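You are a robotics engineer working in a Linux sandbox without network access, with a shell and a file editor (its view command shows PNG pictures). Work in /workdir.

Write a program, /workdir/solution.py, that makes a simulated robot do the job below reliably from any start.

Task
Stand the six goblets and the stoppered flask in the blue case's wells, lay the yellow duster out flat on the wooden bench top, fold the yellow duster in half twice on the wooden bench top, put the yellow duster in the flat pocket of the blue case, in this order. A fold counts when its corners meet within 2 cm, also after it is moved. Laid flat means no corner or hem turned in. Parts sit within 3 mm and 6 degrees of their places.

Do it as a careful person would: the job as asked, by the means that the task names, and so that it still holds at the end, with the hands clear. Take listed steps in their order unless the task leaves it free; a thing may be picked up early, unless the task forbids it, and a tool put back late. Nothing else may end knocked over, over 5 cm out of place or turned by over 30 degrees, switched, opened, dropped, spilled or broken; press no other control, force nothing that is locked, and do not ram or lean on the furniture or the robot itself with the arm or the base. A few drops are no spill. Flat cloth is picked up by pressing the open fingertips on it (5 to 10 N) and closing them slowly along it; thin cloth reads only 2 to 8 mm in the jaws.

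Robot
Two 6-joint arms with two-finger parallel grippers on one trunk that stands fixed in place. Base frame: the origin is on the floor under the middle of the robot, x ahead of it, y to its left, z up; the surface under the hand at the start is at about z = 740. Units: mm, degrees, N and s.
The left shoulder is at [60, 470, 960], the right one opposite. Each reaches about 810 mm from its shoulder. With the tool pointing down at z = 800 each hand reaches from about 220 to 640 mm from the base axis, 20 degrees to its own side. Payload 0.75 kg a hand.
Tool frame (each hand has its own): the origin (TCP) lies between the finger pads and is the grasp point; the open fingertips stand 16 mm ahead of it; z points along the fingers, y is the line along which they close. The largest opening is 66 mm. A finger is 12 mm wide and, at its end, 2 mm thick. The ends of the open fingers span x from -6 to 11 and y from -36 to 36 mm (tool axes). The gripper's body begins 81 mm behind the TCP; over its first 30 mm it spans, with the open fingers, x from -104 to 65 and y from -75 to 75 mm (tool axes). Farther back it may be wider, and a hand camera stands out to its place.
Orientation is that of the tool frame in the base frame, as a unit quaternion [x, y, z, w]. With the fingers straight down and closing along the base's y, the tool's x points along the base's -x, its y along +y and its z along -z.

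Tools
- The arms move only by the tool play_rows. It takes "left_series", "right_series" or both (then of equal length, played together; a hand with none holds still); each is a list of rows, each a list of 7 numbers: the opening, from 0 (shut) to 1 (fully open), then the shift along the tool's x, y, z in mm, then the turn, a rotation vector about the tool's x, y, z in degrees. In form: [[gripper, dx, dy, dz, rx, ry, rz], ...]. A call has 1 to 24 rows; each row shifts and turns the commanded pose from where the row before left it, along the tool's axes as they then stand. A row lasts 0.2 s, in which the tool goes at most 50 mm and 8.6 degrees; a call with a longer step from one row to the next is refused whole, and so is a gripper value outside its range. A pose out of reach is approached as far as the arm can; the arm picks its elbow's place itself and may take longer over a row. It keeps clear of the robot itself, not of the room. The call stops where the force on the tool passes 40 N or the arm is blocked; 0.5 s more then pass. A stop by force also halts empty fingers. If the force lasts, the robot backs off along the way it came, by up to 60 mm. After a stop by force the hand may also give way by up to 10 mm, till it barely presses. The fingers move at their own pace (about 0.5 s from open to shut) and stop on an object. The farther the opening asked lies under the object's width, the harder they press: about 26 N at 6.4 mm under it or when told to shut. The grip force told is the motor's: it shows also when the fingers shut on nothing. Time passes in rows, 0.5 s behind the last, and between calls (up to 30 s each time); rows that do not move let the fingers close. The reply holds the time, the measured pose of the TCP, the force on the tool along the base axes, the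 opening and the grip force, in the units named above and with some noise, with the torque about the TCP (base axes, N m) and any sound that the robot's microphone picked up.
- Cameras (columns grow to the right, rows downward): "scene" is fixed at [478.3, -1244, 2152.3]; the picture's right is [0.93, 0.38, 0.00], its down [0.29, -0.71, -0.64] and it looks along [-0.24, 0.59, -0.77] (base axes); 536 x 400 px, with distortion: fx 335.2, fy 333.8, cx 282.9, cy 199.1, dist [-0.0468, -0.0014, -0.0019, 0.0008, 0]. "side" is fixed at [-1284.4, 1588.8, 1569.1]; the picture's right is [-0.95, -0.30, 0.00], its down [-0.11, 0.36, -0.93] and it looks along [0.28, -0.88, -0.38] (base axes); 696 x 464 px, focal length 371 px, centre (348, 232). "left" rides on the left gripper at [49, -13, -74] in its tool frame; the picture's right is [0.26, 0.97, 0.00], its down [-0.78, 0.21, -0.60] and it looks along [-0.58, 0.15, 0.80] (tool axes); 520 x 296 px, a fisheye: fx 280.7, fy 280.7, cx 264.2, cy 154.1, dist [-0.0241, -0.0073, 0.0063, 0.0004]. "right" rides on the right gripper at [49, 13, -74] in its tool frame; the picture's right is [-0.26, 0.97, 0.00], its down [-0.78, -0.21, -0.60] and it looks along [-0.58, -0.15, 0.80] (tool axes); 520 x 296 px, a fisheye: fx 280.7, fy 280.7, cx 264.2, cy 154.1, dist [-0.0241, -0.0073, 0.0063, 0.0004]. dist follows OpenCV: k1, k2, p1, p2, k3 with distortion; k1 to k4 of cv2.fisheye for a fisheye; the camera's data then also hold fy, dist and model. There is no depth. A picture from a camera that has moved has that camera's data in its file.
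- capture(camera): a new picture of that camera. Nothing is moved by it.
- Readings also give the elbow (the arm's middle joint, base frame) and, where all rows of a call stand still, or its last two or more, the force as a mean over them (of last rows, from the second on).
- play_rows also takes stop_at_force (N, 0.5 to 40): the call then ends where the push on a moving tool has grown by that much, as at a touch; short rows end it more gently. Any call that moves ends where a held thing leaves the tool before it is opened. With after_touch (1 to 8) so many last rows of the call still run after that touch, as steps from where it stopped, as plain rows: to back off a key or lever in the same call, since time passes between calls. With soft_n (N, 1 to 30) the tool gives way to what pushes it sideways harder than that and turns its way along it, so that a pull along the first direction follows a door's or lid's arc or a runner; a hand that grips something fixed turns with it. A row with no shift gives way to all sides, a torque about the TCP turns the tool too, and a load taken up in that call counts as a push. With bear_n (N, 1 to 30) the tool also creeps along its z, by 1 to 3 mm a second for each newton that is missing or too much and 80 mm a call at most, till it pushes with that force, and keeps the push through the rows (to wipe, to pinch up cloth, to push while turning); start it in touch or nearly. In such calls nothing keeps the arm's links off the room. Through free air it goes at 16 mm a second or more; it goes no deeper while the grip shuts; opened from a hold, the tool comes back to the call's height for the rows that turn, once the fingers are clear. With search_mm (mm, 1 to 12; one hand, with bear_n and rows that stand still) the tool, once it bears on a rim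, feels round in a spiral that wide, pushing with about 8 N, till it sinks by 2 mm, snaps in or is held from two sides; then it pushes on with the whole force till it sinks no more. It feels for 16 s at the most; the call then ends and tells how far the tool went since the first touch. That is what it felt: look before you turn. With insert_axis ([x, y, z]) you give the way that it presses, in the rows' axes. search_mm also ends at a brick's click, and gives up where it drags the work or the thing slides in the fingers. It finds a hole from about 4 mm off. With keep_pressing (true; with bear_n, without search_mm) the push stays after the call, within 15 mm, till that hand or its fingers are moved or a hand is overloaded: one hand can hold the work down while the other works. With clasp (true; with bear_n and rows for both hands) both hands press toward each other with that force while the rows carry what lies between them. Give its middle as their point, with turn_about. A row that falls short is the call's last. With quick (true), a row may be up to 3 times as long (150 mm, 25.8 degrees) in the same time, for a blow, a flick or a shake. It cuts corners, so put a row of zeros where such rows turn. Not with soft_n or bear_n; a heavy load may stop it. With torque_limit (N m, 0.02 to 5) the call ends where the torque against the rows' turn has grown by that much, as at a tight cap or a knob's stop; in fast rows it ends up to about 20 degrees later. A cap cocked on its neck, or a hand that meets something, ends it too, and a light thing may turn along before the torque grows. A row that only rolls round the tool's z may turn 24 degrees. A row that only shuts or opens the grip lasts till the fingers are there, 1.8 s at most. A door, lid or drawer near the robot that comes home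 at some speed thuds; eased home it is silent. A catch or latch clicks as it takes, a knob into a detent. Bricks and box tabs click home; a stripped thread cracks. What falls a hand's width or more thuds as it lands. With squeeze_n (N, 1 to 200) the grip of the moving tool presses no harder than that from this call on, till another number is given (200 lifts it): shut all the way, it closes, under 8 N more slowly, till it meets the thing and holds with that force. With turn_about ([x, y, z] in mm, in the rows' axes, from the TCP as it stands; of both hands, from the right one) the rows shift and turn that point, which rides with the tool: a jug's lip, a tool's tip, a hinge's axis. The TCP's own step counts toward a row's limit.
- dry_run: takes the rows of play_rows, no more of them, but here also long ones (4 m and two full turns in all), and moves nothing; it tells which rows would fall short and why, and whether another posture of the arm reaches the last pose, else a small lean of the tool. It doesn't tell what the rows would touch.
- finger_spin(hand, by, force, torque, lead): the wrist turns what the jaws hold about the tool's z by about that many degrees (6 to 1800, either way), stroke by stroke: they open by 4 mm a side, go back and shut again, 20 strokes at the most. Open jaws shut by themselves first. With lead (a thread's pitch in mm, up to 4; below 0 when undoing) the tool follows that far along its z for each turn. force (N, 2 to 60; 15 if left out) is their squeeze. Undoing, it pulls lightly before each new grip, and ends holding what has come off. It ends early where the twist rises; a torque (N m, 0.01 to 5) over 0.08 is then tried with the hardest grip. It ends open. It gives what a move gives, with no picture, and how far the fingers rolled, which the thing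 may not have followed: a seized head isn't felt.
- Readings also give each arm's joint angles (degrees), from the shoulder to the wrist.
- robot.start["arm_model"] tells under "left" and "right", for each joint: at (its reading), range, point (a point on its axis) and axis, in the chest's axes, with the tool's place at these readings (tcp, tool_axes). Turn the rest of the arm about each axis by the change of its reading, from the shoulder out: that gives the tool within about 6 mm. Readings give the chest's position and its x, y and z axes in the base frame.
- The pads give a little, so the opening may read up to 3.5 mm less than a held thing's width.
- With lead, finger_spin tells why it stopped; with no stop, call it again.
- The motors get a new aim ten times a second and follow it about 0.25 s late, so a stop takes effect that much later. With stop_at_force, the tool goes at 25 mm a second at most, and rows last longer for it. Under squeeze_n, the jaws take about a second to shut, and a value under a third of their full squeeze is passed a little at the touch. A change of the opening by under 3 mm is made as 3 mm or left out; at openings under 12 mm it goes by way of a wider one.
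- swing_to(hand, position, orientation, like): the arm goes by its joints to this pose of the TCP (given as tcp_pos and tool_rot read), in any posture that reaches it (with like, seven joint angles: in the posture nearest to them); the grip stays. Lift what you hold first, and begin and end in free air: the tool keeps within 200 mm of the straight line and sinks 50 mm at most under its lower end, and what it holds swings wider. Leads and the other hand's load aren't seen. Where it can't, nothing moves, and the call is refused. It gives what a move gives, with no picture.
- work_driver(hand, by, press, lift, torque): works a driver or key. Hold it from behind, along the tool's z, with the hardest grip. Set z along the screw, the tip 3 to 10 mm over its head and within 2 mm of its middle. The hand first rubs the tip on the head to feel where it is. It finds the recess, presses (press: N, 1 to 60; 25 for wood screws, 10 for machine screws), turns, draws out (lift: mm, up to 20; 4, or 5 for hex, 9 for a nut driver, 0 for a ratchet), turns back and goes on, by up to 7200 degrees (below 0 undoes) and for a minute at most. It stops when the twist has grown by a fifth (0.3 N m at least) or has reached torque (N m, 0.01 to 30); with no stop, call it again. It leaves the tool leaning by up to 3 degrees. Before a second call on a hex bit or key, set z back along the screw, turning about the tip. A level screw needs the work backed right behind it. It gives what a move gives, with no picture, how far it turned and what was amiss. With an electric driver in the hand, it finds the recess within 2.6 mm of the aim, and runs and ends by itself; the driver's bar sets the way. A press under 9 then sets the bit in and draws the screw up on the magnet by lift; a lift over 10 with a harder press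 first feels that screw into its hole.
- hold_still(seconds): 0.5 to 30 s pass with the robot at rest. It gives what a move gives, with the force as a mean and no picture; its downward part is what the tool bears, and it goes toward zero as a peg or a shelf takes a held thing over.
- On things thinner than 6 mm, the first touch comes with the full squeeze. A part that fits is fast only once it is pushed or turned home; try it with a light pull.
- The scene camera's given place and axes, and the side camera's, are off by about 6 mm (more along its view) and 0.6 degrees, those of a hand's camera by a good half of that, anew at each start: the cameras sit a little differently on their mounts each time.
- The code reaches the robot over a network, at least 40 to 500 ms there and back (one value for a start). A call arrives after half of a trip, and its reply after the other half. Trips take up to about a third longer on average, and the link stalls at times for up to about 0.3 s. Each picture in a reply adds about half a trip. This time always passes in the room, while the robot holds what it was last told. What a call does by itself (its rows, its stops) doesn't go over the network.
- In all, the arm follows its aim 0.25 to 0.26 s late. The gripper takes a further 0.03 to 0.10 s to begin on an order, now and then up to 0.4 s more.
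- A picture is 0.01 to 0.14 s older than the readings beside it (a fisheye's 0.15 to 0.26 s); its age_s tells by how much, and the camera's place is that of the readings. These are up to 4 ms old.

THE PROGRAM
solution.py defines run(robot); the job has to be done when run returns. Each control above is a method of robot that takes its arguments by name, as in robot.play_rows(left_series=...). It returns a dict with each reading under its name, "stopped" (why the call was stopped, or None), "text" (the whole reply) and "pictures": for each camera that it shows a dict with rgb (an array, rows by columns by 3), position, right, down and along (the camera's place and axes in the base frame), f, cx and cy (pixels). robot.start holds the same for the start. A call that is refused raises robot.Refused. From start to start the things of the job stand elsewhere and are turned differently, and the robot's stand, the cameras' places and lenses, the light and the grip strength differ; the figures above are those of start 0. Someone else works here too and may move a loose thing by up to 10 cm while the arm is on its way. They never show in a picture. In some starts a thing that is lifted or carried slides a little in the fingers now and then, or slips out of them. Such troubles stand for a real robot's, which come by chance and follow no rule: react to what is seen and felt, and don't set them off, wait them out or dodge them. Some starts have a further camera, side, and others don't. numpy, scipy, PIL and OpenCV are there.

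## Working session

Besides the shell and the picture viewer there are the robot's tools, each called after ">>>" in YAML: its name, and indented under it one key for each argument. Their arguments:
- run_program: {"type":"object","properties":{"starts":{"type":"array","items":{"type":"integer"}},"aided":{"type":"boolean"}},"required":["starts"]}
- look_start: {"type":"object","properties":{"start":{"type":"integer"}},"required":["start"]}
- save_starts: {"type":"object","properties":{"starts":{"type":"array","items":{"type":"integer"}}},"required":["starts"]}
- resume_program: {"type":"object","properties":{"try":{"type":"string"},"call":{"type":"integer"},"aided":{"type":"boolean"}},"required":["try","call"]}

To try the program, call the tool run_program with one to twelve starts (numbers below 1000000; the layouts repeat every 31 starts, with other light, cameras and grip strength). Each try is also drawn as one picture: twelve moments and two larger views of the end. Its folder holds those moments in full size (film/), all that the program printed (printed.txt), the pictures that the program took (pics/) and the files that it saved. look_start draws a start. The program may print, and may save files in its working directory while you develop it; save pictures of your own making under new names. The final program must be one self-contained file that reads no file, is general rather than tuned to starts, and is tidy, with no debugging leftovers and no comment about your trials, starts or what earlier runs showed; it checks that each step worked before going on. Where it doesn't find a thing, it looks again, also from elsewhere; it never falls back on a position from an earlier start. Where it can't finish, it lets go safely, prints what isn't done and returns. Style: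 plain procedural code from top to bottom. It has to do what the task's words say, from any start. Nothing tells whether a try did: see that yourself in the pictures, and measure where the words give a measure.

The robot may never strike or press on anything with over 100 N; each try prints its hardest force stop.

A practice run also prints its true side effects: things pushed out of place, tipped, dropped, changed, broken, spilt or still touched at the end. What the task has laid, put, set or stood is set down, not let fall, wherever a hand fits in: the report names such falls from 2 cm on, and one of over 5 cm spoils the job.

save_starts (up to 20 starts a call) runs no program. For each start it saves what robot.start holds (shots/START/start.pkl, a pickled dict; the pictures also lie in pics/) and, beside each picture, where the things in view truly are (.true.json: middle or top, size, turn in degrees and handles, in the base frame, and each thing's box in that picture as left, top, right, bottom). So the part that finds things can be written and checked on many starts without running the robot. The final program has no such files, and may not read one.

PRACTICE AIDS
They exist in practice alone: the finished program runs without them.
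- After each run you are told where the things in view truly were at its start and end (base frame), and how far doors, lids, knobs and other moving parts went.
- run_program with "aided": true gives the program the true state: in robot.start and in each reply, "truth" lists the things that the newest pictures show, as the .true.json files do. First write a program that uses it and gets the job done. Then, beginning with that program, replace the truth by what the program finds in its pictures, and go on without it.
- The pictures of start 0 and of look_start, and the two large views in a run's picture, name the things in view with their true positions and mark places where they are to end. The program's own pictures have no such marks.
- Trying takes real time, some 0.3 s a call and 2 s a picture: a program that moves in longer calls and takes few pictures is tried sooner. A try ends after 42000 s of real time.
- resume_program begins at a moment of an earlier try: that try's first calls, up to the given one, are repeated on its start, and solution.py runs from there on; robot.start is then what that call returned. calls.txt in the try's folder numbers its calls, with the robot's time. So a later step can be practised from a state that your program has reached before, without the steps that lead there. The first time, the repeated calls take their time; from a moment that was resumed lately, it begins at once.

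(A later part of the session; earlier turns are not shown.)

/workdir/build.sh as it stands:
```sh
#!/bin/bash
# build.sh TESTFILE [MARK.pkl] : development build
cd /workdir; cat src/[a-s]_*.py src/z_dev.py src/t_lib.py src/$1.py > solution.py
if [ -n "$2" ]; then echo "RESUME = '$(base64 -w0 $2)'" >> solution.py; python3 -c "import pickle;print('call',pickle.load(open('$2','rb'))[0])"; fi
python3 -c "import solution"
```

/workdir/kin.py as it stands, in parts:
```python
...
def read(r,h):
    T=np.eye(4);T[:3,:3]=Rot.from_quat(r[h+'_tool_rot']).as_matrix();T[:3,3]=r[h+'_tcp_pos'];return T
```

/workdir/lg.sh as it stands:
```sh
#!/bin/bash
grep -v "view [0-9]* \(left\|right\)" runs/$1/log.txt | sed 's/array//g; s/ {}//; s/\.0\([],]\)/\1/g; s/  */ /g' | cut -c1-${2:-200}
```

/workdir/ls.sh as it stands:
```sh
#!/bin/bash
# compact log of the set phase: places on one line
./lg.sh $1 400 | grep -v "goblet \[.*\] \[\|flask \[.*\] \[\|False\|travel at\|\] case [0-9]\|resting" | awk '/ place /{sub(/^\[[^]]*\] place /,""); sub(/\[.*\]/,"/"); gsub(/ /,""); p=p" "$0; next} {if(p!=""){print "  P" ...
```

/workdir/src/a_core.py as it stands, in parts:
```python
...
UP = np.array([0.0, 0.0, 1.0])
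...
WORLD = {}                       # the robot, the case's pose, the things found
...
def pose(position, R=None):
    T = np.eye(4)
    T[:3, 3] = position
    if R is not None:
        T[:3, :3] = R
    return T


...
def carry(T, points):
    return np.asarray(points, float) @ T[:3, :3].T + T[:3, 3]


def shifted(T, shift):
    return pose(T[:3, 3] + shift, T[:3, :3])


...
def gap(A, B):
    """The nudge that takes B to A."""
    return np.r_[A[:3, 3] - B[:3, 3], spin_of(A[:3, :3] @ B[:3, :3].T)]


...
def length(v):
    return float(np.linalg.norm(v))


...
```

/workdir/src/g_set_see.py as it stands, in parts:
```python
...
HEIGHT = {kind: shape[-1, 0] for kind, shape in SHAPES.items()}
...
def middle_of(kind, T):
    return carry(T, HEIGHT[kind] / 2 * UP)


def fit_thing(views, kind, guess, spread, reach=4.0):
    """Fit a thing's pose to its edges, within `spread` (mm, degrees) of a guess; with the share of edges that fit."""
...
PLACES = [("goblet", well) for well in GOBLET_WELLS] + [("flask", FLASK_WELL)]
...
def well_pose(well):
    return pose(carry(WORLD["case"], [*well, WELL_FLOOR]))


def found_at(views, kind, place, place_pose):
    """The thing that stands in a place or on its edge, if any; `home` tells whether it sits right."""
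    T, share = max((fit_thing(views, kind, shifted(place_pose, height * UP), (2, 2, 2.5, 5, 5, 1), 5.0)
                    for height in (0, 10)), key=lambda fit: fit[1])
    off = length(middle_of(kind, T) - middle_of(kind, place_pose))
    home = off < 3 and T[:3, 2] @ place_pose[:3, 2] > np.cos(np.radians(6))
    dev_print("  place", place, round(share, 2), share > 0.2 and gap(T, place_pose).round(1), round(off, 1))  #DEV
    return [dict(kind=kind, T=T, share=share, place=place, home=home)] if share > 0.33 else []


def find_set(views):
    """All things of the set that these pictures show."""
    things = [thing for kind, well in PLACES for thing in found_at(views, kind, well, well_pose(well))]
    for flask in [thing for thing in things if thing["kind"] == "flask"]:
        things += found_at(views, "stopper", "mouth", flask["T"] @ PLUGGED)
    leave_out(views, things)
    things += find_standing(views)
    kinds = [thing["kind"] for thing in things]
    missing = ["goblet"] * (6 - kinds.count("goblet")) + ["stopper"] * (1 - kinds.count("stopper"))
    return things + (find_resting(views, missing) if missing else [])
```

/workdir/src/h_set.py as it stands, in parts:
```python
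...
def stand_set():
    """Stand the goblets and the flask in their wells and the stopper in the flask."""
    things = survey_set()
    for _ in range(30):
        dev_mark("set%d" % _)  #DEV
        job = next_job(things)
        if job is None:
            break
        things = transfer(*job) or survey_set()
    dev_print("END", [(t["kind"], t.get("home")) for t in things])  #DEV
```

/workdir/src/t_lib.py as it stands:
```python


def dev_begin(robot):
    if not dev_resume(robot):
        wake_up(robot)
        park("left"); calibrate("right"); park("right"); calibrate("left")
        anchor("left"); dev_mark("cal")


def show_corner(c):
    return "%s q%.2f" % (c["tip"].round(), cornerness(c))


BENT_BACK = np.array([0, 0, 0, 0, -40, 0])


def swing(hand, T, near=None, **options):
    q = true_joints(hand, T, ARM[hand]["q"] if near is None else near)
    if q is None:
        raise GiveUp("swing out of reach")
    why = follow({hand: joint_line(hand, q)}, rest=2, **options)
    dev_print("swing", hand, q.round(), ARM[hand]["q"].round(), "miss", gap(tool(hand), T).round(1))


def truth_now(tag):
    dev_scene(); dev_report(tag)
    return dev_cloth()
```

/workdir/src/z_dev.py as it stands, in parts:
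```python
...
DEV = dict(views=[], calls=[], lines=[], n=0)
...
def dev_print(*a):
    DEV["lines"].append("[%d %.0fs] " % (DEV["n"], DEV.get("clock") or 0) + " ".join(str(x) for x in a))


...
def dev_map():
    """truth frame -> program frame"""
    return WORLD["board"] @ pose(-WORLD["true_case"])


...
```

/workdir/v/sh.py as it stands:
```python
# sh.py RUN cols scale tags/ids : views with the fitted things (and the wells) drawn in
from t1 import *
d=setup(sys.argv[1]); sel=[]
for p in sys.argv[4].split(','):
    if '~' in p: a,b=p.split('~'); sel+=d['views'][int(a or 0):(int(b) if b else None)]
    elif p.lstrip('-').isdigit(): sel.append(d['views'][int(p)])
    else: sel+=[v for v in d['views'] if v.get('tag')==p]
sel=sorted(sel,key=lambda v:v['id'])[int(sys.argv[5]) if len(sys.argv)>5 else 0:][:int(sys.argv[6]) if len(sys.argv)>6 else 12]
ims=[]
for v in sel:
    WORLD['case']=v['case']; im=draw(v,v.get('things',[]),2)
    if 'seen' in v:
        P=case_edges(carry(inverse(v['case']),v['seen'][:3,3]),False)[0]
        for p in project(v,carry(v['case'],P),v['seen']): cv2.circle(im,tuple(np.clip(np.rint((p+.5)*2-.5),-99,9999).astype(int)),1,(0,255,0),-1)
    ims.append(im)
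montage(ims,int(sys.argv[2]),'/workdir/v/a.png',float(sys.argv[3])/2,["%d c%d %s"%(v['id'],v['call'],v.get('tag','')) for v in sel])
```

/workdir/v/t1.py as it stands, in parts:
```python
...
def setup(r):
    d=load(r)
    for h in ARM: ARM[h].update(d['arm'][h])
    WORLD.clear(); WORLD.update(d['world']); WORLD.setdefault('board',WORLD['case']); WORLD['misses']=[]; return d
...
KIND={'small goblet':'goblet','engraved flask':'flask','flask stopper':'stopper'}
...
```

View /workdir/v/a.png

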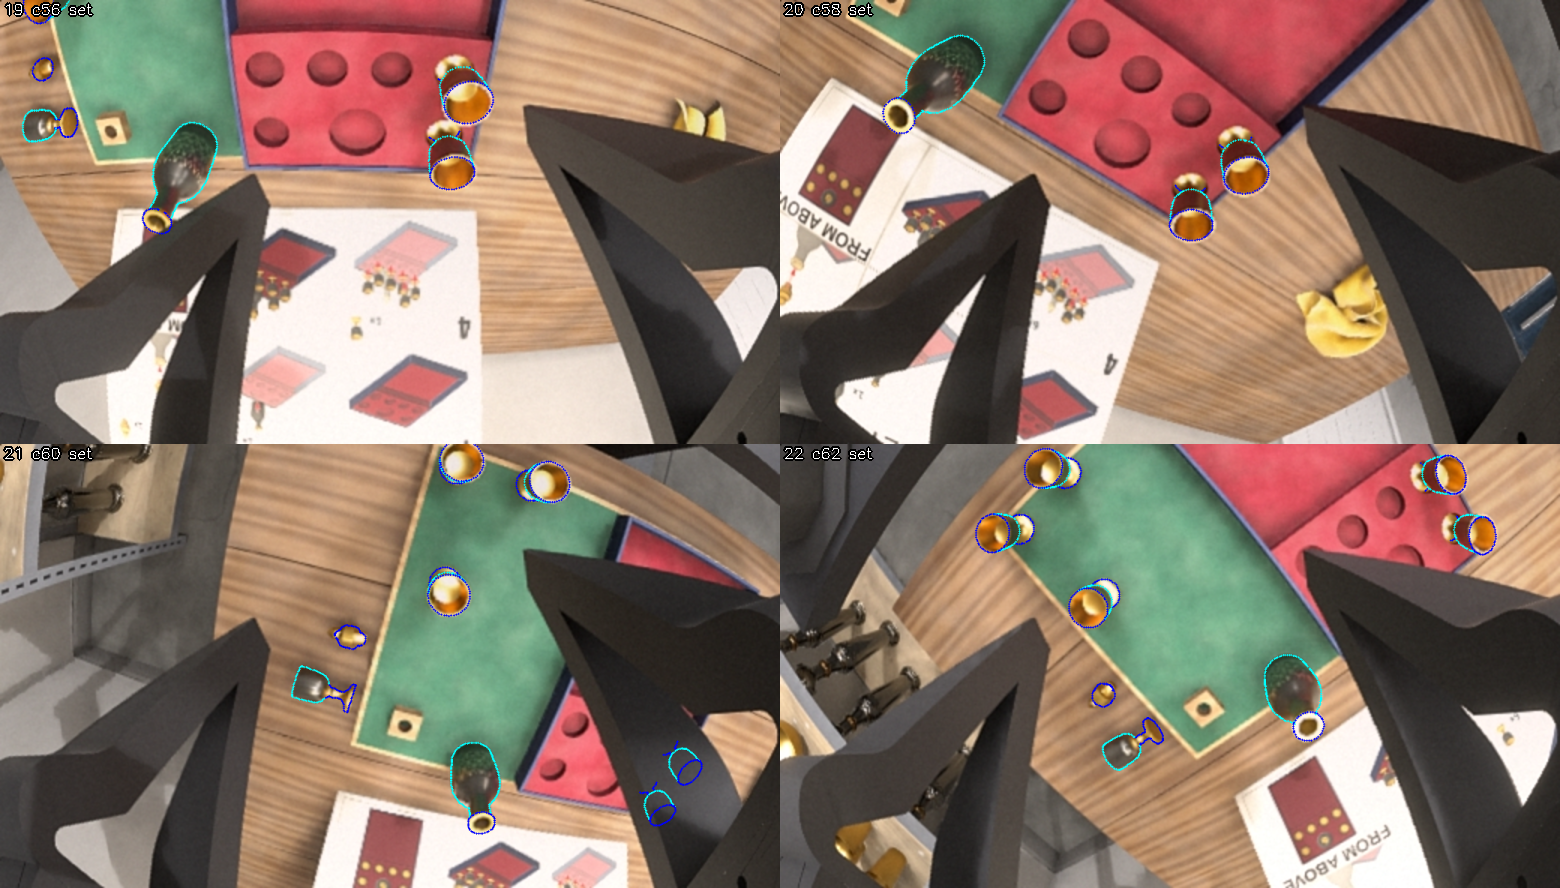

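```bash
cd /workdir/v && cat > t5.py <<'E'
from t1 import *
for r in sys.argv[1:]:
    d=setup(r); V=[v for v in d['views'] if v.get('tag')=='set']; n=4 if r>'036' else 3
    for k in range(n,len(V)-n+1,n*int(2 if len(V)>60 else 1)):
        G=V[k:k+n]; WORLD['case']=G[-1]['case']; out=[]
        for v in G: v['image']=v['rgb'].astype(np.float32); v.pop('brass',None)
        tr=[t for v in G[:2] for t in v['truth'] or [] if 'foot_top_z' in t and t['name'] in KIND]
        for kind,w in PLACES:
            P=well_pose(w)
            T,s=fit_thing(G,kind,P,(.7,.7,.5,1.5,1.5,1),2.5)
            L=[fit_thing(G,kind,shifted(P,h*UP),(2,2,1,5,5,1),5.) for h in (0,10)]
            near=[(carry(dev_map(),t['centre'])-middle_of(kind,P),t.get('tilt')) for t in tr]; near=[x for x in near if length(x[0][:2])<20]
            if near or s>.15 or max(x[1] for x in L)>.2: out.append("%.2f(%.1f,%.0f)/%.2f/%.2f %s"%(s,length(gap(T@pose(60*UP),P@pose(60*UP))[:3]),np.degrees(np.arccos(T[2,2])),L[0][1],L[1][1],near and (near[0][0].round().astype(int).tolist(),near[0][1])))
        print(r[4:],k,' | '.join(out))
E
python3 t5.py 036_start4 036_start2 035_start19 | cut -c1-220
```

```text
start4 4 0.51(0.6,1)/0.55/0.34 ([1, 0, 0], 0)
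start4 12 0.56(0.7,1)/0.61/0.30 ([0, 0, 0], 0) | 0.53(1.6,2)/0.55/0.20 ([0, 0, 0], 0)
start4 20 0.58(0.9,1)/0.57/0.29 ([1, 1, 0], 0) | 0.51(1.7,2)/0.56/0.22 ([0, 0, 0], 0)
start4 28 0.58(1.5,2)/0.61/0.26 ([0, 1, 0], 0) | 0.47(1.2,2)/0.48/0.19 ([-1, 0, 0], 0)
start4 36 0.50(1.4,2)/0.54/0.26 ([0, 1, 0], 0) | 0.49(1.3,2)/0.53/0.20 ([-1, 0, 0], 0)
start4 44 0.56(1.5,3)/0.57/0.27 ([0, 1, 0], 0) | 0.50(1.4,2)/0.54/0.23 ([-1, 0, 0], 0)
start4 52 0.54(1.1,2)/0.55/0.25 ([1, 1, 0], 0) | 0.54(1.4,2)/0.60/0.24 ([0, 1, 0], 0)
start4 60 0.56(1.1,2)/0.55/0.26 ([0, 1, 0], 0) | 0.50(1.3,2)/0.59/0.23 ([-1, 0, 0], 0)
start4 68 0.59(1.9,2)/0.64/0.20 ([0, 1, 0], 0)
start4 76 0.48(1.7,2)/0.50/0.26 ([0, 1, 0], 0)
start4 84 0.50(1.3,2)/0.50/0.29 ([0, 1, 0], 0)
start4 92 0.53(0.9,2)/0.56/0.28 ([0, 1, 0], 0) | 0.49(1.1,2)/0.61/0.34 ([0, 1, 0], 0)
start4 100 0.54(1.2,2)/0.53/0.21 ([0, 1, 0], 0) | 0.50(1.8,2)/0.56/0.34 ([0, 1, 0], 0)
start4 108 0.52(0.9,2)/0.56/0.29 ([0, 1, 0], 0) | 0.43(1.2,1)/0.63/0.21 ([0, -1, 0], 0)
start4 116 0.56(0.9,2)/0.58/0.31 ([0, 1, 0], 0) | 0.39(1.0,1)/0.62/0.36 ([-1, 0, 0], 0)
start2 4 0.59(0.4,1)/0.58/0.38 ([1, 1, 0], 0)
start2 12 0.61(0.5,1)/0.60/0.38 ([1, 1, 0], 0) | 0.54(0.6,2)/0.58/0.37 ([0, 0, 0], 0)
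start2 20 0.62(0.5,1)/0.62/0.40 ([1, 0, 0], 0) | 0.54(0.6,1)/0.52/0.36 ([1, 1, 0], 0)
start2 28 0.67(0.6,1)/0.69/0.43 ([0, 1, 0], 0) | 0.61(0.8,2)/0.57/0.37 ([0, 1, 0], 0) | 0.45(1.2,2)/0.51/0.30 ([0, 0, 0], 0)
start2 36 0.61(0.4,1)/0.63/0.43 ([0, 0, 0], 0) | 0.56(0.6,1)/0.54/0.32 ([0, 0, 0], 0) | 0.44(1.1,1)/0.58/0.25 ([0, -1, 0], 0)
start2 44 0.64(0.5,1)/0.62/0.35 ([1, 1, 0], 0) | 0.55(1.6,3)/0.58/0.32 ([1, 1, 0], 0) | 0.51(1.0,1)/0.56/0.19 ([-1, 1, 0], 0)
start2 52 0.63(0.5,1)/0.61/0.40 ([0, 0, 0], 0) | 0.59(0.9,2)/0.55/0.32 ([0, 1, 0], 0) | 0.41(0.9,1)/0.57/0.18 ([0, 0, 0], 0)
start2 60 0.60(0.5,1)/0.60/0.40 ([1, 1, 0], 0) | 0.45(0.7,1)/0.49/0.43 ([0, 1, 0], 0) | 0.39(0.9,1)/0.50/0.25 ([0, 0, 0], 0)
start2 68 0.60(0.6,1)/0.61/0.40 ([0, 1, 0], 0) | 0.44(0.8,1)/0.54/0.36 ([-1, 0, 0], 0) | 0.36(0.9,1)/0.52/0.30 ([-1, 0, 0], 0)
start2 76 0.62(0.5,1)/0.60/0.38 ([0, 0, 0], 0) | 0.57(0.9,1)/0.60/0.37 ([-1, 0, 0], 0) | 0.43(0.9,1)/0.55/0.22 ([0, 0, 0], 0)
start2 84 0.62(0.9,2)/0.63/0.38 ([1, 0, 0], 0) | 0.53(0.7,1)/0.57/0.35 ([0, 0, 0], 0) | 0.44(0.9,1)/0.57/0.29 ([-1, 0, 0], 0)
start2 92 0.59(0.6,1)/0.61/0.38 ([1, 1, 0], 0) | 0.58(1.0,2)/0.60/0.41 ([0, 0, 0], 0) | 0.46(1.1,1)/0.56/0.28 ([0, -1, 0], 0)
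start2 100 0.61(0.5,1)/0.59/0.42 ([1, 1, 0], 0) | 0.53(0.7,1)/0.57/0.35 ([0, 0, 0], 0) | 0.44(0.8,1)/0.53/0.28 ([0, 0, 0], 0)
start2 108 0.60(1.2,2)/0.62/0.34 ([1, 0, 0], 0)
start2 116 0.64(0.9,1)/0.65/0.41 ([0, 0, 0], 0) | 0.54(1.4,1)/0.62/0.39 ([0, 0, 0], 0)
start19 3 
start19 6 0.59(0.5,1)/0.60/0.41 ([0, 0, 0], 0)
start19 9 0.64(0.7,1)/0.66/0.37 ([0, 0, 0], 0) | 0.00(0.0,0)/0.00/0.00 ([0, 0, 0], 0)
start19 12 0.67(1.2,1)/0.68/0.29 ([1, 0, 0], 0) | 0.00(0.0,0)/0.00/0.00 ([1, 0, 0], 0)
start19 15 0.73(0.7,1)/0.72/0.41 ([1, 0, 0], 0) | 0.00(0.0,0)/0.00/0.00 ([2, -4, -3], 88)
start19 18 0.66(0.6,0)/0.68/0.41 ([0, 0, 0], 0) | 0.00(0.0,0)/0.00/0.00 ([-1, -2, -3], 88) | 0.52(0.6,1)/0.50/0.20 ([0, -1, 0], 0)
start19 21 0.59(1.4,1)/0.63/0.35 ([0, 0, 0], 0)
start19 24 0.67(0.8,1)/0.65/0.28 ([1, 0, 0], 0) | 0.41(1.1,1)/0.48/0.31 ([1, 0, 0], 0)
start19 27 0.64(0.7,1)/0.67/0.40 ([1, 0, 0], 0) | 0.00(0.0,0)/0.00/0.00 ([1, -1, 0], 0)
start19 30 0.75(0.7,0)/0.73/0.28 ([1, 0, 0], 0) | 0.43(0.6,0)/0.73/0.28 ([1, 1, 0], 0)
start19 33 0.69(0.8,1)/0.68/0.42 ([1, 0, 0], 0) | 0.60(1.3,1)/0.80/0.45 ([1, 0, 0], 0) | 0.06(0.4,1)/0.09/0.07 ([-19, 6, -32], 100)
start19 36 0.67(0.6,1)/0.72/0.33 ([1, 0, 0], 0) | 0.45(0.5,0)/0.00/0.00 ([1, 0, 0], 0) | 0.04(0.3,1)/0.07/0.04 ([-19, 6, -32], 100)
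start19 39 0.70(0.8,1)/0.71/0.36 ([1, 0, 0], 0) | 0.57(0.1,1)/0.77/0.50 ([1, 0, 0], 0) | 0.05(0.3,1)/0.09/0.07 ([-19, 7, -32], 100)
start19 42 0.71(0.4,1)/0.67/0.49 ([1, -1, 0], 0) | 0.53(1.4,1)/0.57/0.33 ([1, 0, 0], 0) | 0.04(0.0,0)/0.04/0.08 ([-18, -4, -32], 99)
start19 45 0.63(0.5,1)/0.61/0.49 ([1, -1, 0], 0) | 0.46(1.2,1)/0.53/0.26 ([1, 1, 0], 0) | 0.05(0.1,0)/0.06/0.09 ([-18, -3, -32], 99)
start19 48 0.67(0.8,1)/0.69/0.57 ([2, -1, 0], 0) | 0.49(1.3,1)/0.55/0.30 ([2, 1, 0], 0) | 0.04(0.1,0)/0.07/0.08 ([-18, -3, -32], 99)
start19 51 0.71(0.6,1)/0.73/0.41 ([1, -1, 0], 0) | 0.51(1.3,1)/0.55/0.32 ([1, 1, 0], 0) | 0.05(0.1,0)/0.07/0.08 ([-18, -3, -32], 99)
start19 54 0.70(0.8,1)/0.68/0.45 ([1, -1, 0], 0) | 0.52(1.4,2)/0.61/0.28 ([1, 1, 0], 0) | 0.05(0.1,0)/0.08/0.08 ([-18, -3, -32], 99)
start19 57 0.70(0.7,1)/0.68/0.50 ([1, -1, 0], 0) | 0.38(0.5,1)/0.57/0.30 ([1, 0, 0], 0) | 0.06(0.2,0)/0.10/0.09 ([-18, -3, -32], 99)
```

```bash
cd /workdir && ./ls.sh 036_start2 130 | grep -n -B7 -A7 "trouble\|stopped" | cut -c1-140 | head -70; ./ls.sh 036_start4 130 | grep -B5 -A4 "trouble\|stopped"; for r in 036_start2 036_start4; do grep " down" runs/$r/log.txt | sed 's/.*down *\[\([^]]*\)\].*/\1/' | awk '{printf "%s ",$3}'; echo; done
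```

```text
25-[85 135s] MARK set3 call 85
26-[85 135s] plan 22.8 ['goblet', (([513., 56., 813.]), 48, 33), (([511., 55., 817.]), 48, 35)]
27-[88 142s] take goblet [ 0.9 0.5 1.8 0.4 -0.5 -0. ] 0.75
28-[91 146s] shut 29.4 [-1.2 -0.1 -3.2 -0.3 0.4 0. ]
29-[93 148s] held [ 1. 0.8 0.9 1.5 -1.1 0. ] 0.67
30-[94 152s] down [-2.3 -4.4 7.2] [-13.6 -15.5 7. ] 29.4
31-[96 154s] held [ -5.1 -6.2 0.8 -13.5 10.1 -5.2] 0.61
32:[96 154s] trouble a move of the right hand is out of its reach
33-[98 160s] held [ 0.1 0. 0.3 -1.3 -0.3 -0. ] 0.6
34-[99 163s] down [-0.2 -1. 1.3] [-12.8 -12.7 10.2] 29.4
35-  P (118,72)0.63/0.7
36-[109 178s] MARK set4 call 109
37-[109 178s] plan 19.5 ['goblet', (([ 485., -186., 806.]), -12, 35), (([511., 54., 822.]), 48, 35)]
38-[112 184s] take goblet [-1.6 0.5 0.6 0.1 0. -0. ] 0.96
39-[114 188s] shut 32.0 [ 0.1 1.6 -0.3 0.2 0. -0.3]
--
200-[541 917s] held [-4.7 -3.4 1.7 -3.7 6.2 3.4] 0.55
201-[542 921s] down [-6.1 4.7 11.4] [ -7.6 -11.3 10.2] 29.9
202-[544 924s] held [ 0.1 0.3 0.1 0.4 -0. -0. ] 0.53
203-[545 927s] down [-8.7 5.4 11.4] [-0.7 -0.9 8.3] 29.9
204-[547 929s] held [-0.9 -0.9 0.1 -1.5 1.2 0. ] 0.47
205-[548 933s] down [-14.3 7.7 12.8] [-7. -7.1 13.4] 29.9
206-[550 936s] held [-2.9 -1.1 0.3 -1.3 4.7 0.1] 0.51
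207:[550 936s] trouble a move of the right hand is out of its reach
208-[552 941s] held [ 0. -0.6 0.3 -0.6 0.1 0. ] 0.48
209-[553 944s] down [ 1.5 -1.4 0.7] [ -7.8 -10.1 8.9] 29.9
210-  P (60,72)0.59/2.5
211-[563 960s] MARK set27 call 563
212-[563 960s] plan 9.3 ['goblet', (([ 481., -185., 806.]), -72, 50), (([558., 49., 822.]), 24, 50)]
213-[566 970s] take goblet [-1.5 -1.1 0. 0.2 0.1 -0. ] 0.84
214-[569 975s] shut 31.7 [-0.2 2. -1.4 0.3 0.1 0.5]
[324 570s] MARK set16 call 324
[324 570s] plan 20.3 ['goblet', (([557., 1., 818.]), 24, 33), (([555., -2., 822.]), 12, 40)]
[327 578s] take goblet [ 2.1 -0.4 0.4 0.1 -0.1 0. ] 0.43
[330 583s] shut 31.5 [-0.5 -2.6 -2.2 -0.2 0.2 -0.4]
[332 585s] held [ 1.6 4.7 2.7 7.5 -5. 0.2] 0.44
[332 585s] trouble a move of the right hand is out of its reach
[334 590s] held [-0.1 0.3 0.3 0.3 -0.9 -0. ] 0.86
[335 593s] down [-0.7 1.4 -0.4] [-5.2 -3. 9.3] 31.5
  P (60,72)0.62/3.6
[345 608s] MARK set17 call 345
10.5 -0.1 -0.9 -0.9 7.2 1.3 -1. -1.2 -1.6 -0.7 -1.5 0.7 -1.3 -1.1 -0.9 -0.7 -0.7 0.5 -1.5 7. -1.3 -2.1 -1.5 0. 0.3 0.1 8.8 -1.5 -1.3 -0.8 8.5 11.4 11.4 12.8 0.7 1.6 1. -1.1 
-0.8 -1.1 -1.7 -1.1 -0.5 -0.6 1. -0.6 -0.1 -1.4 -0.8 0.3 0.1 -0.4 -1.2 -0.4 -0.4 -0.7 -0.7 0.3 -0.7 0.1 -1.3 -0.4 -0.6 -1. -1.4 -1.5 -0.7 -1.1 
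```

```bash
cd /workdir && python3 - <<'E'
s=open('src/g_set_see.py').read()
a=s.index('def found_at'); b=s.index('def find_set')
s=s[:a]+'''def found_at(views, kind, place, T):
    """The thing that stands in a place with the pose T, or on its edge; `home` tells whether it sits right."""
    (low, low_share), (high, high_share) = (fit_thing(views, kind, shifted(T, height * UP), (2, 2, 0.8, 5, 5, 1), 5.0)
                                            for height in (0, 10))
    off = gap(low @ pose(HEIGHT[kind] / 2 * UP), T @ pose(HEIGHT[kind] / 2 * UP))
    home = low_share > high_share and length(off[:2]) < 3 and length(off[3:5]) < 7
    dev_print("  place", place, "%.2f/%.2f" % (low_share, high_share), low_share > 0.2 and off.round(1), "%.1f,%.0f" % (length(off[:2]), length(off[3:5])))  #DEV
    if max(low_share, high_share) < 0.33:
        return []
    return [dict(kind=kind, T=T if home else low if low_share > high_share else high, share=1.0, place=place, home=home)]


'''+s[b:]
open('src/g_set_see.py','w').write(s)
s=open('src/h_set.py').read()
s=s.replace("for _ in range(30):","for _ in range(14):")
open('src/h_set.py','w').write(s)
E
./build.sh t_set
```

```text
(no output)
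```

>>> run_program:
  starts: [2,4]
  aided: true

```text
start 2: the program ran to its end; ended at 415 s after 232 calls; force stops 0; side effects: none; picture: runs/037_start2/film.png
truly, at the start (base frame, mm): small goblet middle [305.0, -217.0, 782.0], turned -112.0 degrees; small goblet middle [479.0, -200.0, 782.0], turned -168.0 degrees; small goblet middle [372.0, -164.0, 782.0], turned -90.0 degrees; small goblet middle [386.0, -233.0, 782.0], turned 71.0 degrees; small goblet middle [505.0, -263.0, 782.0], turned -132.0 degrees; small goblet middle [431.0, -289.0, 782.0], turned -109.0 degrees; engraved flask middle [569.0, -190.0, 805.0], turned -136.0 degrees; flask stopper middle [563.0, -327.0, 751.0], turned -158.0 degrees; yellow duster middle [533.0, 387.0, 755.0], its own corners [[471.0, 319.0, 741.0], [438.0, 377.0, 758.0], [609.0, 474.0, 741.0], [569.0, 309.0, 748.0]], 31% lying open; wooden bench top top [630.0, 110.0, 740.0], turned 90.0 degrees; flat pocket of the blue case top [385.0, -17.0, 756.0], turned 90.0 degrees; goblet set board middle [445.0, -110.0, 753.0], turned -90.0 degrees; blue presentation case middle [445.0, -17.0, 767.0], turned -90.0 degrees
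truly, at the end (base frame, mm): small goblet middle [503.0, -89.0, 798.0], turned -54.0 degrees; small goblet middle [561.0, 55.0, 798.0], turned -61.0 degrees; small goblet middle [504.0, 54.0, 798.0], turned 10.0 degrees; small goblet middle [503.0, -42.0, 798.0], turned 95.0 degrees; small goblet middle [504.0, 7.0, 798.0], turned -59.0 degrees; small goblet middle [561.0, -89.0, 798.0], turned -97.0 degrees; engraved flask middle [469.0, -291.0, 775.0], turned 76.0 degrees; flask stopper middle [411.0, -269.0, 763.0], turned 70.0 degrees; yellow duster middle [533.0, 387.0, 755.0], its own corners [[471.0, 319.0, 741.0], [438.0, 377.0, 758.0], [609.0, 474.0, 741.0], [569.0, 309.0, 748.0]], 31% lying open; wooden bench top top [630.0, 110.0, 740.0], turned 90.0 degrees; flat pocket of the blue case top [383.0, -17.0, 756.0], turned 90.0 degrees; goblet set board middle [445.0, -110.0, 753.0], turned -90.0 degrees; blue presentation case middle [443.0, -17.0, 767.0], turned -90.0 degrees
The stopper did not go into its place: a move of the right hand is out of its reach.

start 4: the program ran to its end; ended at 535 s after 276 calls; force stops 0; side effects: none; picture: runs/037_start4/film.png
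truly, at the start (base frame, mm): small goblet middle [295.0, -262.0, 782.0], turned -166.0 degrees; small goblet middle [303.0, -333.0, 782.0], turned -4.0 degrees; small goblet middle [498.0, -204.0, 782.0], turned -86.0 degrees; small goblet middle [410.0, -313.0, 782.0], turned 13.0 degrees; small goblet middle [443.0, -256.0, 782.0], turned 39.0 degrees; small goblet middle [549.0, -399.0, 756.0], turned -2.0 degrees; engraved flask middle [587.0, -225.0, 805.0], turned 38.0 degrees; flask stopper middle [487.0, -391.0, 751.0], turned 5.0 degrees; yellow duster middle [582.0, 328.0, 755.0], its own corners [[500.0, 244.0, 751.0], [493.0, 325.0, 741.0], [648.0, 371.0, 741.0], [619.0, 240.0, 741.0]], 29% lying open; wooden bench top top [630.0, 60.0, 740.0], turned 90.0 degrees; flat pocket of the blue case top [385.0, -67.0, 756.0], turned 90.0 degrees; goblet set board middle [445.0, -160.0, 753.0], turned -90.0 degrees; blue presentation case middle [445.0, -67.0, 767.0], turned -90.0 degrees
truly, at the end (base frame, mm): small goblet middle [493.0, -97.0, 798.0], turned -156.0 degrees; small goblet middle [550.0, -146.0, 798.0], turned -5.0 degrees; small goblet middle [553.0, -1.0, 798.0], turned -111.0 degrees; small goblet middle [494.0, -49.0, 798.0], turned 48.0 degrees; small goblet middle [494.0, -1.0, 798.0], turned 26.0 degrees; small goblet middle [549.0, -399.0, 756.0], turned -2.0 degrees; engraved flask middle [587.0, -225.0, 805.0], turned 38.0 degrees; flask stopper middle [487.0, -391.0, 751.0], turned 5.0 degrees; yellow duster middle [582.0, 328.0, 755.0], its own corners [[500.0, 244.0, 751.0], [493.0, 325.0, 741.0], [648.0, 371.0, 741.0], [619.0, 240.0, 741.0]], 29% lying open; wooden bench top top [630.0, 60.0, 740.0], turned 90.0 degrees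; flat pocket of the blue case top [373.0, -72.0, 756.0], turned 89.0 degrees; goblet set board middle [445.0, -160.0, 753.0], turned -90.0 degrees; blue presentation case middle [433.0, -73.0, 767.0], turned -91.0 degrees; goblet set leaflet middle [775.0, -148.0, 873.0], turned -89.0 degrees
```

```bash
cd /workdir && ./ls.sh 037_start2 190 | tail -n +41 | head -50; echo; ./ls.sh 037_start4 190 | tail -n +28 | head -60
```

```text
[124 218s] take goblet [-0.2 0.2 0.7 -0.1 -0.2 0. ] 0.78
[127 222s] shut 31.7 [-0. 0.5 -0.4 0.2 -0. -0.3]
[129 226s] held [ 0.7 1.3 -0.4 0.6 -0.8 0. ] 0.68
[130 230s] down [-0.8 -0.8 -0.6] [-19.4 -16.8 0.1] 31.7
  P (118,72)0.66/0.37/0.6,3 (60,72)0.53/0.47/1.5,3 (60,24)0.53/0.40/2.1,4 (118,-72)0.64/0.47/1.4,6 (60,-24)0.51/0.34/2.7,5
[140 243s] MARK set6 call 140
[140 243s] plan 18.4 ['goblet', (([ 312., -219., 805.]), 0, 20), (([510., -89., 821.]), 60, 20)]
[143 252s] take goblet [-0.7 1.3 1.2 0. -0. 0. ] 0.82
[146 257s] shut 32.2 [ 1.5 1.4 1.6 0.3 -0.1 0.1]
[147 259s] stopped: stopped in row 5 (right hand): the held thing left the tool; the commanded pose is now the measured one
  P (118,72)0.61/0.36/0.7,2 (60,72)0.54/0.38/1.3,3 (60,24)0.55/0.33/2.2,4 (118,-72)0.64/0.51/1.7,6 (60,-24)0.50/0.28/2.2,4
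[158 274s] MARK set7 call 158
[158 274s] plan -1.3 ['goblet', (([ 322., -205., 805.]), 0, 20), (([510., -89., 821.]), 60, 20)]
[161 284s] take goblet [-0.9 0.8 1.1 0.1 -0.1 -0. ] 0.8
[164 289s] shut 32.2 [-0.1 0.5 2. 0.2 -0.3 0. ]
[166 292s] held [ 1. 0.8 -0.3 -0.1 -1.2 -0. ] 0.65
[167 296s] down [-0.2 -0.2 -0.2] [-14. -11.5 4.2] 32.2
  P (118,72)0.62/0.34/0.5,2 (60,72)0.58/0.36/1.4,4 (60,24)0.55/0.33/2.2,4 (118,-72)0.65/0.47/1.8,6 (60,-24)0.54/0.31/2.5,4 (60,-72)0.66/0.36/0.8,3
[177 310s] MARK set8 call 177
[177 310s] plan 22.1 ['flask', (([ 577., -193., 860.]), 24, 30), (([569., -20., 875.]), 36, 30)]
[180 317s] take flask [-1.8 -0.2 0.6 -0. -0.2 0. ] 0.82
[182 321s] shut 20.9 [ 0.7 1.1 0.3 -0.3 -0.2 0.7]
[184 326s] held [-0.7 -0.8 -0.5 0. -1.2 -0. ] 0.79
[185 329s] down [ 0.2 -0.3 1.3] [-8.2 -6.3 6. ] 20.7
  P (118,72)0.65/0.38/1.2,5 (60,72)0.61/0.36/1.7,4 (60,24)0.62/0.35/2.5,4 (118,-72)0.63/0.52/1.1,3 (60,-24)0.46/0.35/2.2,4 (60,-72)0.62/0.35/1.4,4 (118,0)0.79/0.42/0.3,1 mouth0.30/0.15/1.4,3
[195 344s] MARK set9 call 195
[195 344s] plan -1.2 ['stopper', (([ 569., -335., 761.]), -252, 51), (([556., -17., 883.]), -192, 65)]
[198 354s] take stopper [ 0.2 2.6 -0.4 1. 0.6 -4.4] 0.8
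[201 358s] shut 20.5 [ 0.7 -1.5 0.4 -0.1 -0.3 0.2]
[203 365s] held [-0.2 0.7 1.2 0.5 1.1 -0. ] 0.45
[203 365s] flask [ 0.9 0.3 0.1 -0.2 0.1 -0. ] 0.84
[204 368s] down [1.1 0.2 3.7] [2.2 4.6 6.8] 20.5
[206 369s] held [-0.5 0.1 0.5 0.2 -0. -0. ] 0.57
[206 369s] flask [-0. 0.2 -0. -0. -0. 0. ] 0.28
[207 372s] down [ 3.7 1.2 11.5] [-4.9 -8.6 11.8] 20.5
[209 374s] held [-0.1 0.1 0.2 0.4 0.1 -0. ] 0.61
[209 374s] flask [ 0.6 0.1 0. -0. -0. 0. ] 0.19
[210 377s] down [ 2.6 0.3 11.3] [ 1. 2.3 13.2] 20.5
[212 378s] held [-0.4 0.1 0.6 0.5 -0.2 -0. ] 0.53
[212 378s] flask [-0.5 2.2 0.1 0. 0. -0. ] 0.4
[213 381s] down [ 7.5 -0.1 10.8] [ -8.1 -13.3 14.4] 20.5
[215 383s] held [-0.3 0.2 0.7 0.4 0.8 -0. ] 0.55
[215 383s] flask [ 0.6 0.1 0.1 -0. -0. 0. ] 0.12
[216 386s] down [ 4.3 -0.9 11.5] [-3.4 -7.4 14.6] 20.5
[218 387s] held [-1.5 0.1 -0.1 1.5 0.8 -0. ] 0.64
[218 387s] flask [ 0.1 -0.4 -0. -0. -0. -0. ] 0.11
[218 387s] trouble a move of the right hand is out of its reach
[221 397s] held [ 1.2 -1.4 1.2 2.1 3.5 0.4] 0.61
[222 400s] down [-0.1 0.1 2.8] [-5.8 -1.3 19.2] 20.5
  P (118,72)0.61/0.34/0.3,1 (60,72)0.61/0.38/1.7,3 (60,24)0.55/0.30/2.1,4 (118,-72)0.69/0.41/0.5,3 (60,-24)0.52/0.33/2.7,5 (60,-72)0.62/0.38/1.1,4

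[89 168s] down [-1.6 -0.4 0.5] [-10.8 -10.6 5.3] 31.9
  P (118,72)0.62/0.27/1.3,5 (60,72)0.56/0.27/2.1,6 (60,24)0.54/0.30/2.9,6
[99 182s] MARK set4 call 99
[99 182s] plan 21.4 ['goblet', (([ 317., -329., 804.]), 36, 10), (([ 572., -134., 821.]), 36, 10)]
[102 193s] take goblet [ 0.3 1.6 0.7 0.1 -0.2 0. ] 0.74
[104 196s] shut 31.9 [ 0.2 0.3 0.6 -0. -0. 0.3]
[106 200s] held [ 2. -0.2 -1.8 -0.5 -0. -0. ] 0.8
[107 204s] down [-1.8 0.8 -1. ] [-15.5 -10.3 0.3] 31.9
  P (118,72)0.63/0.25/1.2,5 (60,72)0.54/0.23/2.1,6 (60,24)0.51/0.29/2.9,7 (118,-72)0.54/0.28/1.5,2
[117 219s] MARK set5 call 117
[117 219s] plan 16.1 ['goblet', (([ 562., -419., 754.]), -92, 39), (([511., -87., 822.]), 72, 50)]
[120 230s] take goblet [ 5.5 -9.7 0.9 0.4 -0.6 -117.4] 0.36
  P (118,72)0.58/0.27/1.1,6 (60,72)0.56/0.22/2.1,6 (60,24)0.45/0.32/2.9,6 (118,-72)0.60/0.27/1.3,2
[128 244s] MARK set6 call 128
[128 244s] plan 22.1 ['goblet', (([ 308., -256., 805.]), 48, 10), (([512., -86., 821.]), 60, 10)]
[131 256s] take goblet [ 0.2 -0.1 0.5 -0. -0.2 -0. ] 0.78
[133 259s] shut 31.7 [-0.4 0.4 0.6 0.1 -0. -0. ]
[135 263s] held [ 1.5 0.7 -0.4 -0. -0.6 -0. ] 0.63
[136 267s] down [-0.2 -0.5 -0.4] [-12.7 -10.5 1.9] 31.7
  P (118,72)0.56/0.28/0.7,5 (60,72)0.55/0.28/1.7,5 (60,24)0.49/0.31/2.4,5 (118,-72)0.65/0.29/1.1,2 (60,-24)0.55/0.27/3.3,7
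[146 282s] MARK set7 call 146
[146 282s] plan 23.1 ['goblet', (([510., -88., 819.]), 60, 5), (([510., -87., 821.]), 60, 10)]
[149 291s] take goblet [-0.6 1.9 -0. 0. -0.1 0. ] 0.52
[152 296s] shut 31.9 [-0.3 -0.4 -1.9 -0.1 0.2 -0. ]
[154 299s] held [ 6.2 1.9 4.3 2.2 -8.1 -0. ] 0.63
[155 303s] down [-0.7 -0.1 0.9] [-15.2 -11.5 2.2] 31.9
  P (118,72)0.63/0.30/0.8,5 (60,72)0.54/0.26/1.8,5 (60,24)0.49/0.32/2.8,6 (118,-72)0.63/0.26/1.2,3 (60,-24)0.53/0.25/3.5,6
[165 318s] MARK set8 call 165
[165 318s] plan 23.2 ['goblet', (([508., -88., 819.]), 60, 5), (([509., -88., 821.]), 60, 10)]
[168 328s] take goblet [ 0.7 1.3 -0.5 0. 0.1 -0. ] 0.57
[171 333s] shut 31.9 [ 0.3 -0.5 -2.3 -0.3 -0.1 -0. ]
[173 336s] held [ 4.3 3.4 3.7 4.3 -5.2 0. ] 0.63
[174 340s] down [-1.7 0.1 0.6] [-15.2 -12.4 4.6] 31.9
  P (118,72)0.60/0.28/0.9,4 (60,72)0.59/0.30/2,6 (60,24)0.53/0.36/2.7,6 (118,-72)0.59/0.26/1.6,3 (60,-24)0.48/0.30/3.6,6
[184 354s] MARK set9 call 184
[184 354s] plan 23.2 ['goblet', (([506., -88., 819.]), 60, 5), (([507., -89., 821.]), 60, 10)]
[187 364s] take goblet [ 0.9 0.5 -0. 0.1 0. -0. ] 0.5
[189 368s] shut 31.9 [-1.3 -1.3 -3.3 -0.3 0.2 0.2]
[191 371s] held [ 7.4 3.6 7.1 2.4 -8.4 -0. ] 0.75
[192 376s] down [-1.6 -0. -0. ] [-15.6 -11.4 3.9] 31.9
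  P (118,72)0.56/0.30/0.6,3 (60,72)0.62/0.30/2.2,6 (60,24)0.53/0.32/2.6,6 (118,-72)0.62/0.25/1.2,2 (60,-24)0.53/0.25/3.9,7
[202 390s] MARK set10 call 202
[202 390s] plan 23.2 ['goblet', (([505., -90., 819.]), 60, 5), (([506., -89., 821.]), 60, 10)]
[205 400s] take goblet [ 1.6 1.1 -0.3 0.1 0. -0. ] 0.54
[207 404s] shut 31.9 [-0. 0.2 -0.8 -0.1 -0. 0.1]
[209 407s] held [ 5.2 2.8 5. 3.6 -6.6 -0. ] 0.67
[210 411s] down [-1.1 0.5 0.4] [-13.8 -12.4 3.2] 31.9
  P (118,72)0.61/0.27/0.7,4 (60,72)0.55/0.28/2.1,6 (60,24)0.52/0.31/2.7,6 (118,-72)0.57/0.26/1.4,2 (60,-24)0.48/0.24/3.8,7
[220 426s] MARK set11 call 220
[220 426s] plan 23.2 ['goblet', (([504., -90., 819.]), 60, 4), (([505., -89., 821.]), 60, 10)]
[223 435s] take goblet [ 0.4 1. -0.1 0. -0.1 0. ] 0.58
[226 441s] shut 32.3 [-0.8 1.1 0.9 0.1 0. 0.1]
[228 443s] held [ 6.6 3.3 4. 3.1 -7.9 -0. ] 0.71
[229 447s] down [-2.2 -0.2 0.5] [-15.5 -12.5 3.1] 32.3
  P (118,72)0.56/0.29/0.5,4 (60,72)0.57/0.26/1.8,6 (60,24)0.49/0.30/2.6,6 (118,-72)0.61/0.26/1.1,2 (60,-24)0.53/0.24/3.3,7
[239 462s] MARK set12 call 239
[239 462s] plan 23.2 ['goblet', (([504., -90., 819.]), 60, 5), (([505., -89., 821.]), 60, 10)]
[242 473s] take goblet [ 0.4 1. 0.5 0.1 -0.1 0. ] 0.59
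[244 477s] shut 31.9 [ 0.8 -0.8 -1.1 -0.1 0. 0. ]
[246 480s] held [ 4.9 3.5 3.8 3.8 -5.6 0. ] 0.64
```

```bash
cd /workdir/v && python3 - <<'E'
from t1 import *
d=setup('037_start2')
print([(v['id'],v['call'],v.get('tag')) for v in d['views'] if v['call']>=180])
for v in d['views']:
    if 195<=v['call']<=225 and v.get('tag')!='set':
        print(v['call'],[(t['name'][:9],t['centre'],t.get('tilt')) for t in v['truth'] if t['name'] in('engraved flask','flask stopper')])
E
python3 sh.py 037_start2 3 1 take,held 16 9
```

```text
[(59, 180, 'take'), (60, 184, 'held'), (61, 189, 'set'), (62, 191, 'set'), (63, 193, 'set'), (64, 195, 'set'), (65, 198, 'take'), (66, 203, 'held'), (67, 206, 'held'), (68, 209, 'held'), (69, 212, 'held'), (70, 215, 'held'), (71, 218, 'held'), (72, 221, 'held'), (73, 226, 'set'), (74, 228, 'set'), (75, 230, 'set'), (76, 232, 'set')]
198 [('engraved ', [561.0, -17.0, 821.0], 0), ('flask sto', [563.0, -327.0, 751.0], 117)]
203 [('engraved ', [561.0, -17.0, 821.0], 0), ('flask sto', [559.0, -15.0, 909.0], 1)]
206 [('engraved ', [560.0, -17.0, 836.0], 1), ('flask sto', [561.0, -16.0, 903.0], 0)]
209 [('engraved ', [559.0, -18.0, 841.0], 4), ('flask sto', [562.0, -17.0, 905.0], 0)]
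212 [('engraved ', [554.0, -19.0, 843.0], 7), ('flask sto', [560.0, -17.0, 906.0], 1)]
215 [('engraved ', [552.0, -16.0, 846.0], 10), ('flask sto', [561.0, -15.0, 908.0], 4)]
218 [('engraved ', [549.0, -22.0, 836.0], 12), ('flask sto', [561.0, -21.0, 898.0], 6)]
221 [('engraved ', [469.0, -290.0, 779.0], 85), ('flask sto', [409.0, -270.0, 786.0], 78)]
```

View /workdir/v/a.png

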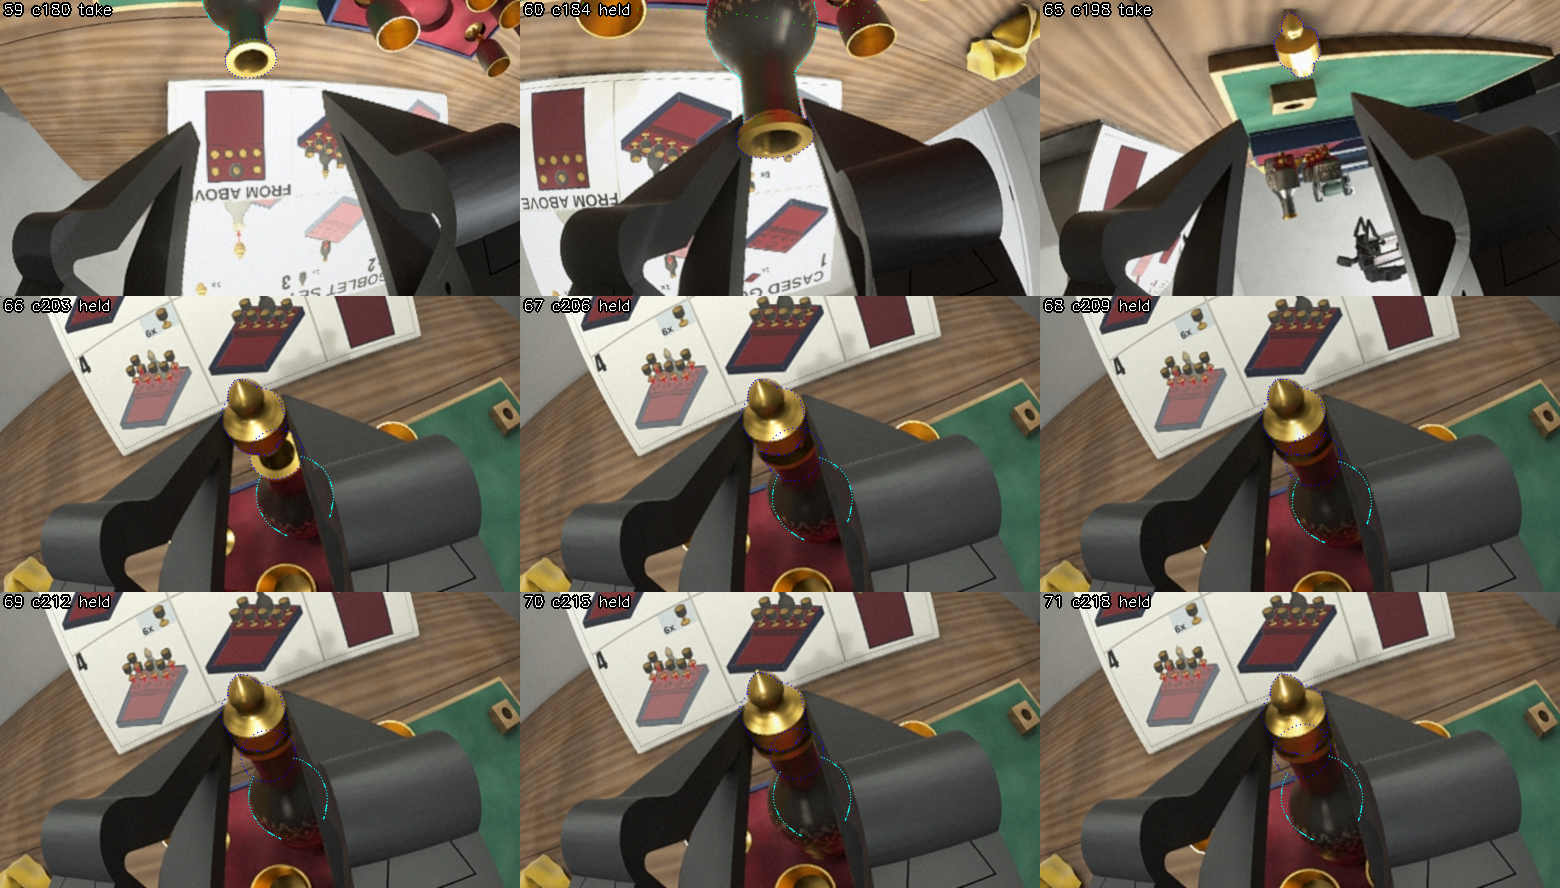

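```bash
cd /workdir
python3 fric2.py 2>&1 | grep -v "^   j" | sed 's/res.*1\/k/1\/k/' | head -12
```

```text
4 right 60 1/k [ 0.    0.17 -0.12 -0.37  0.06 -1.07] g [ 0.   -0.04 -0.13 -0.06 -0.61  0.  ]
4 left 36 1/k [-0.   -0.01 -0.1  -0.23  0.06  0.05] g [ 0.   -0.01 -0.09  0.   -1.07  0.  ]
5 right 60 1/k [ 0.08  0.14 -0.1  -0.25  0.03 -3.72] g [ 0.    0.02 -0.1   0.19 -2.32  0.  ]
5 left 8 1/k [-0.01  0.23 -0.06 -0.15  0.02 -1.01] g [-0.   -0.01 -0.14  0.05  0.37  0.  ]
7 right 60 1/k [ 0.    0.36 -0.08 -0.14  0.02 -2.06] g [ 0.   -0.05 -0.05  0.41 -0.98  0.  ]
7 left 36 1/k [ 0.02  0.11 -0.12 -0.01  0.06  0.4 ] g [-0.   -0.09 -0.06 -0.52  0.56  0.  ]
14 right 60 1/k [-0.01  0.03 -0.12 -0.04  0.04 -2.23] g [-0.   -0.01 -0.07  0.05 -0.82  0.  ]
14 left 36 1/k [ 0.02  0.14 -0.13 -0.16  0.07  0.35] g [ 0.   -0.07 -0.04 -0.75 -0.48  0.  ]
```

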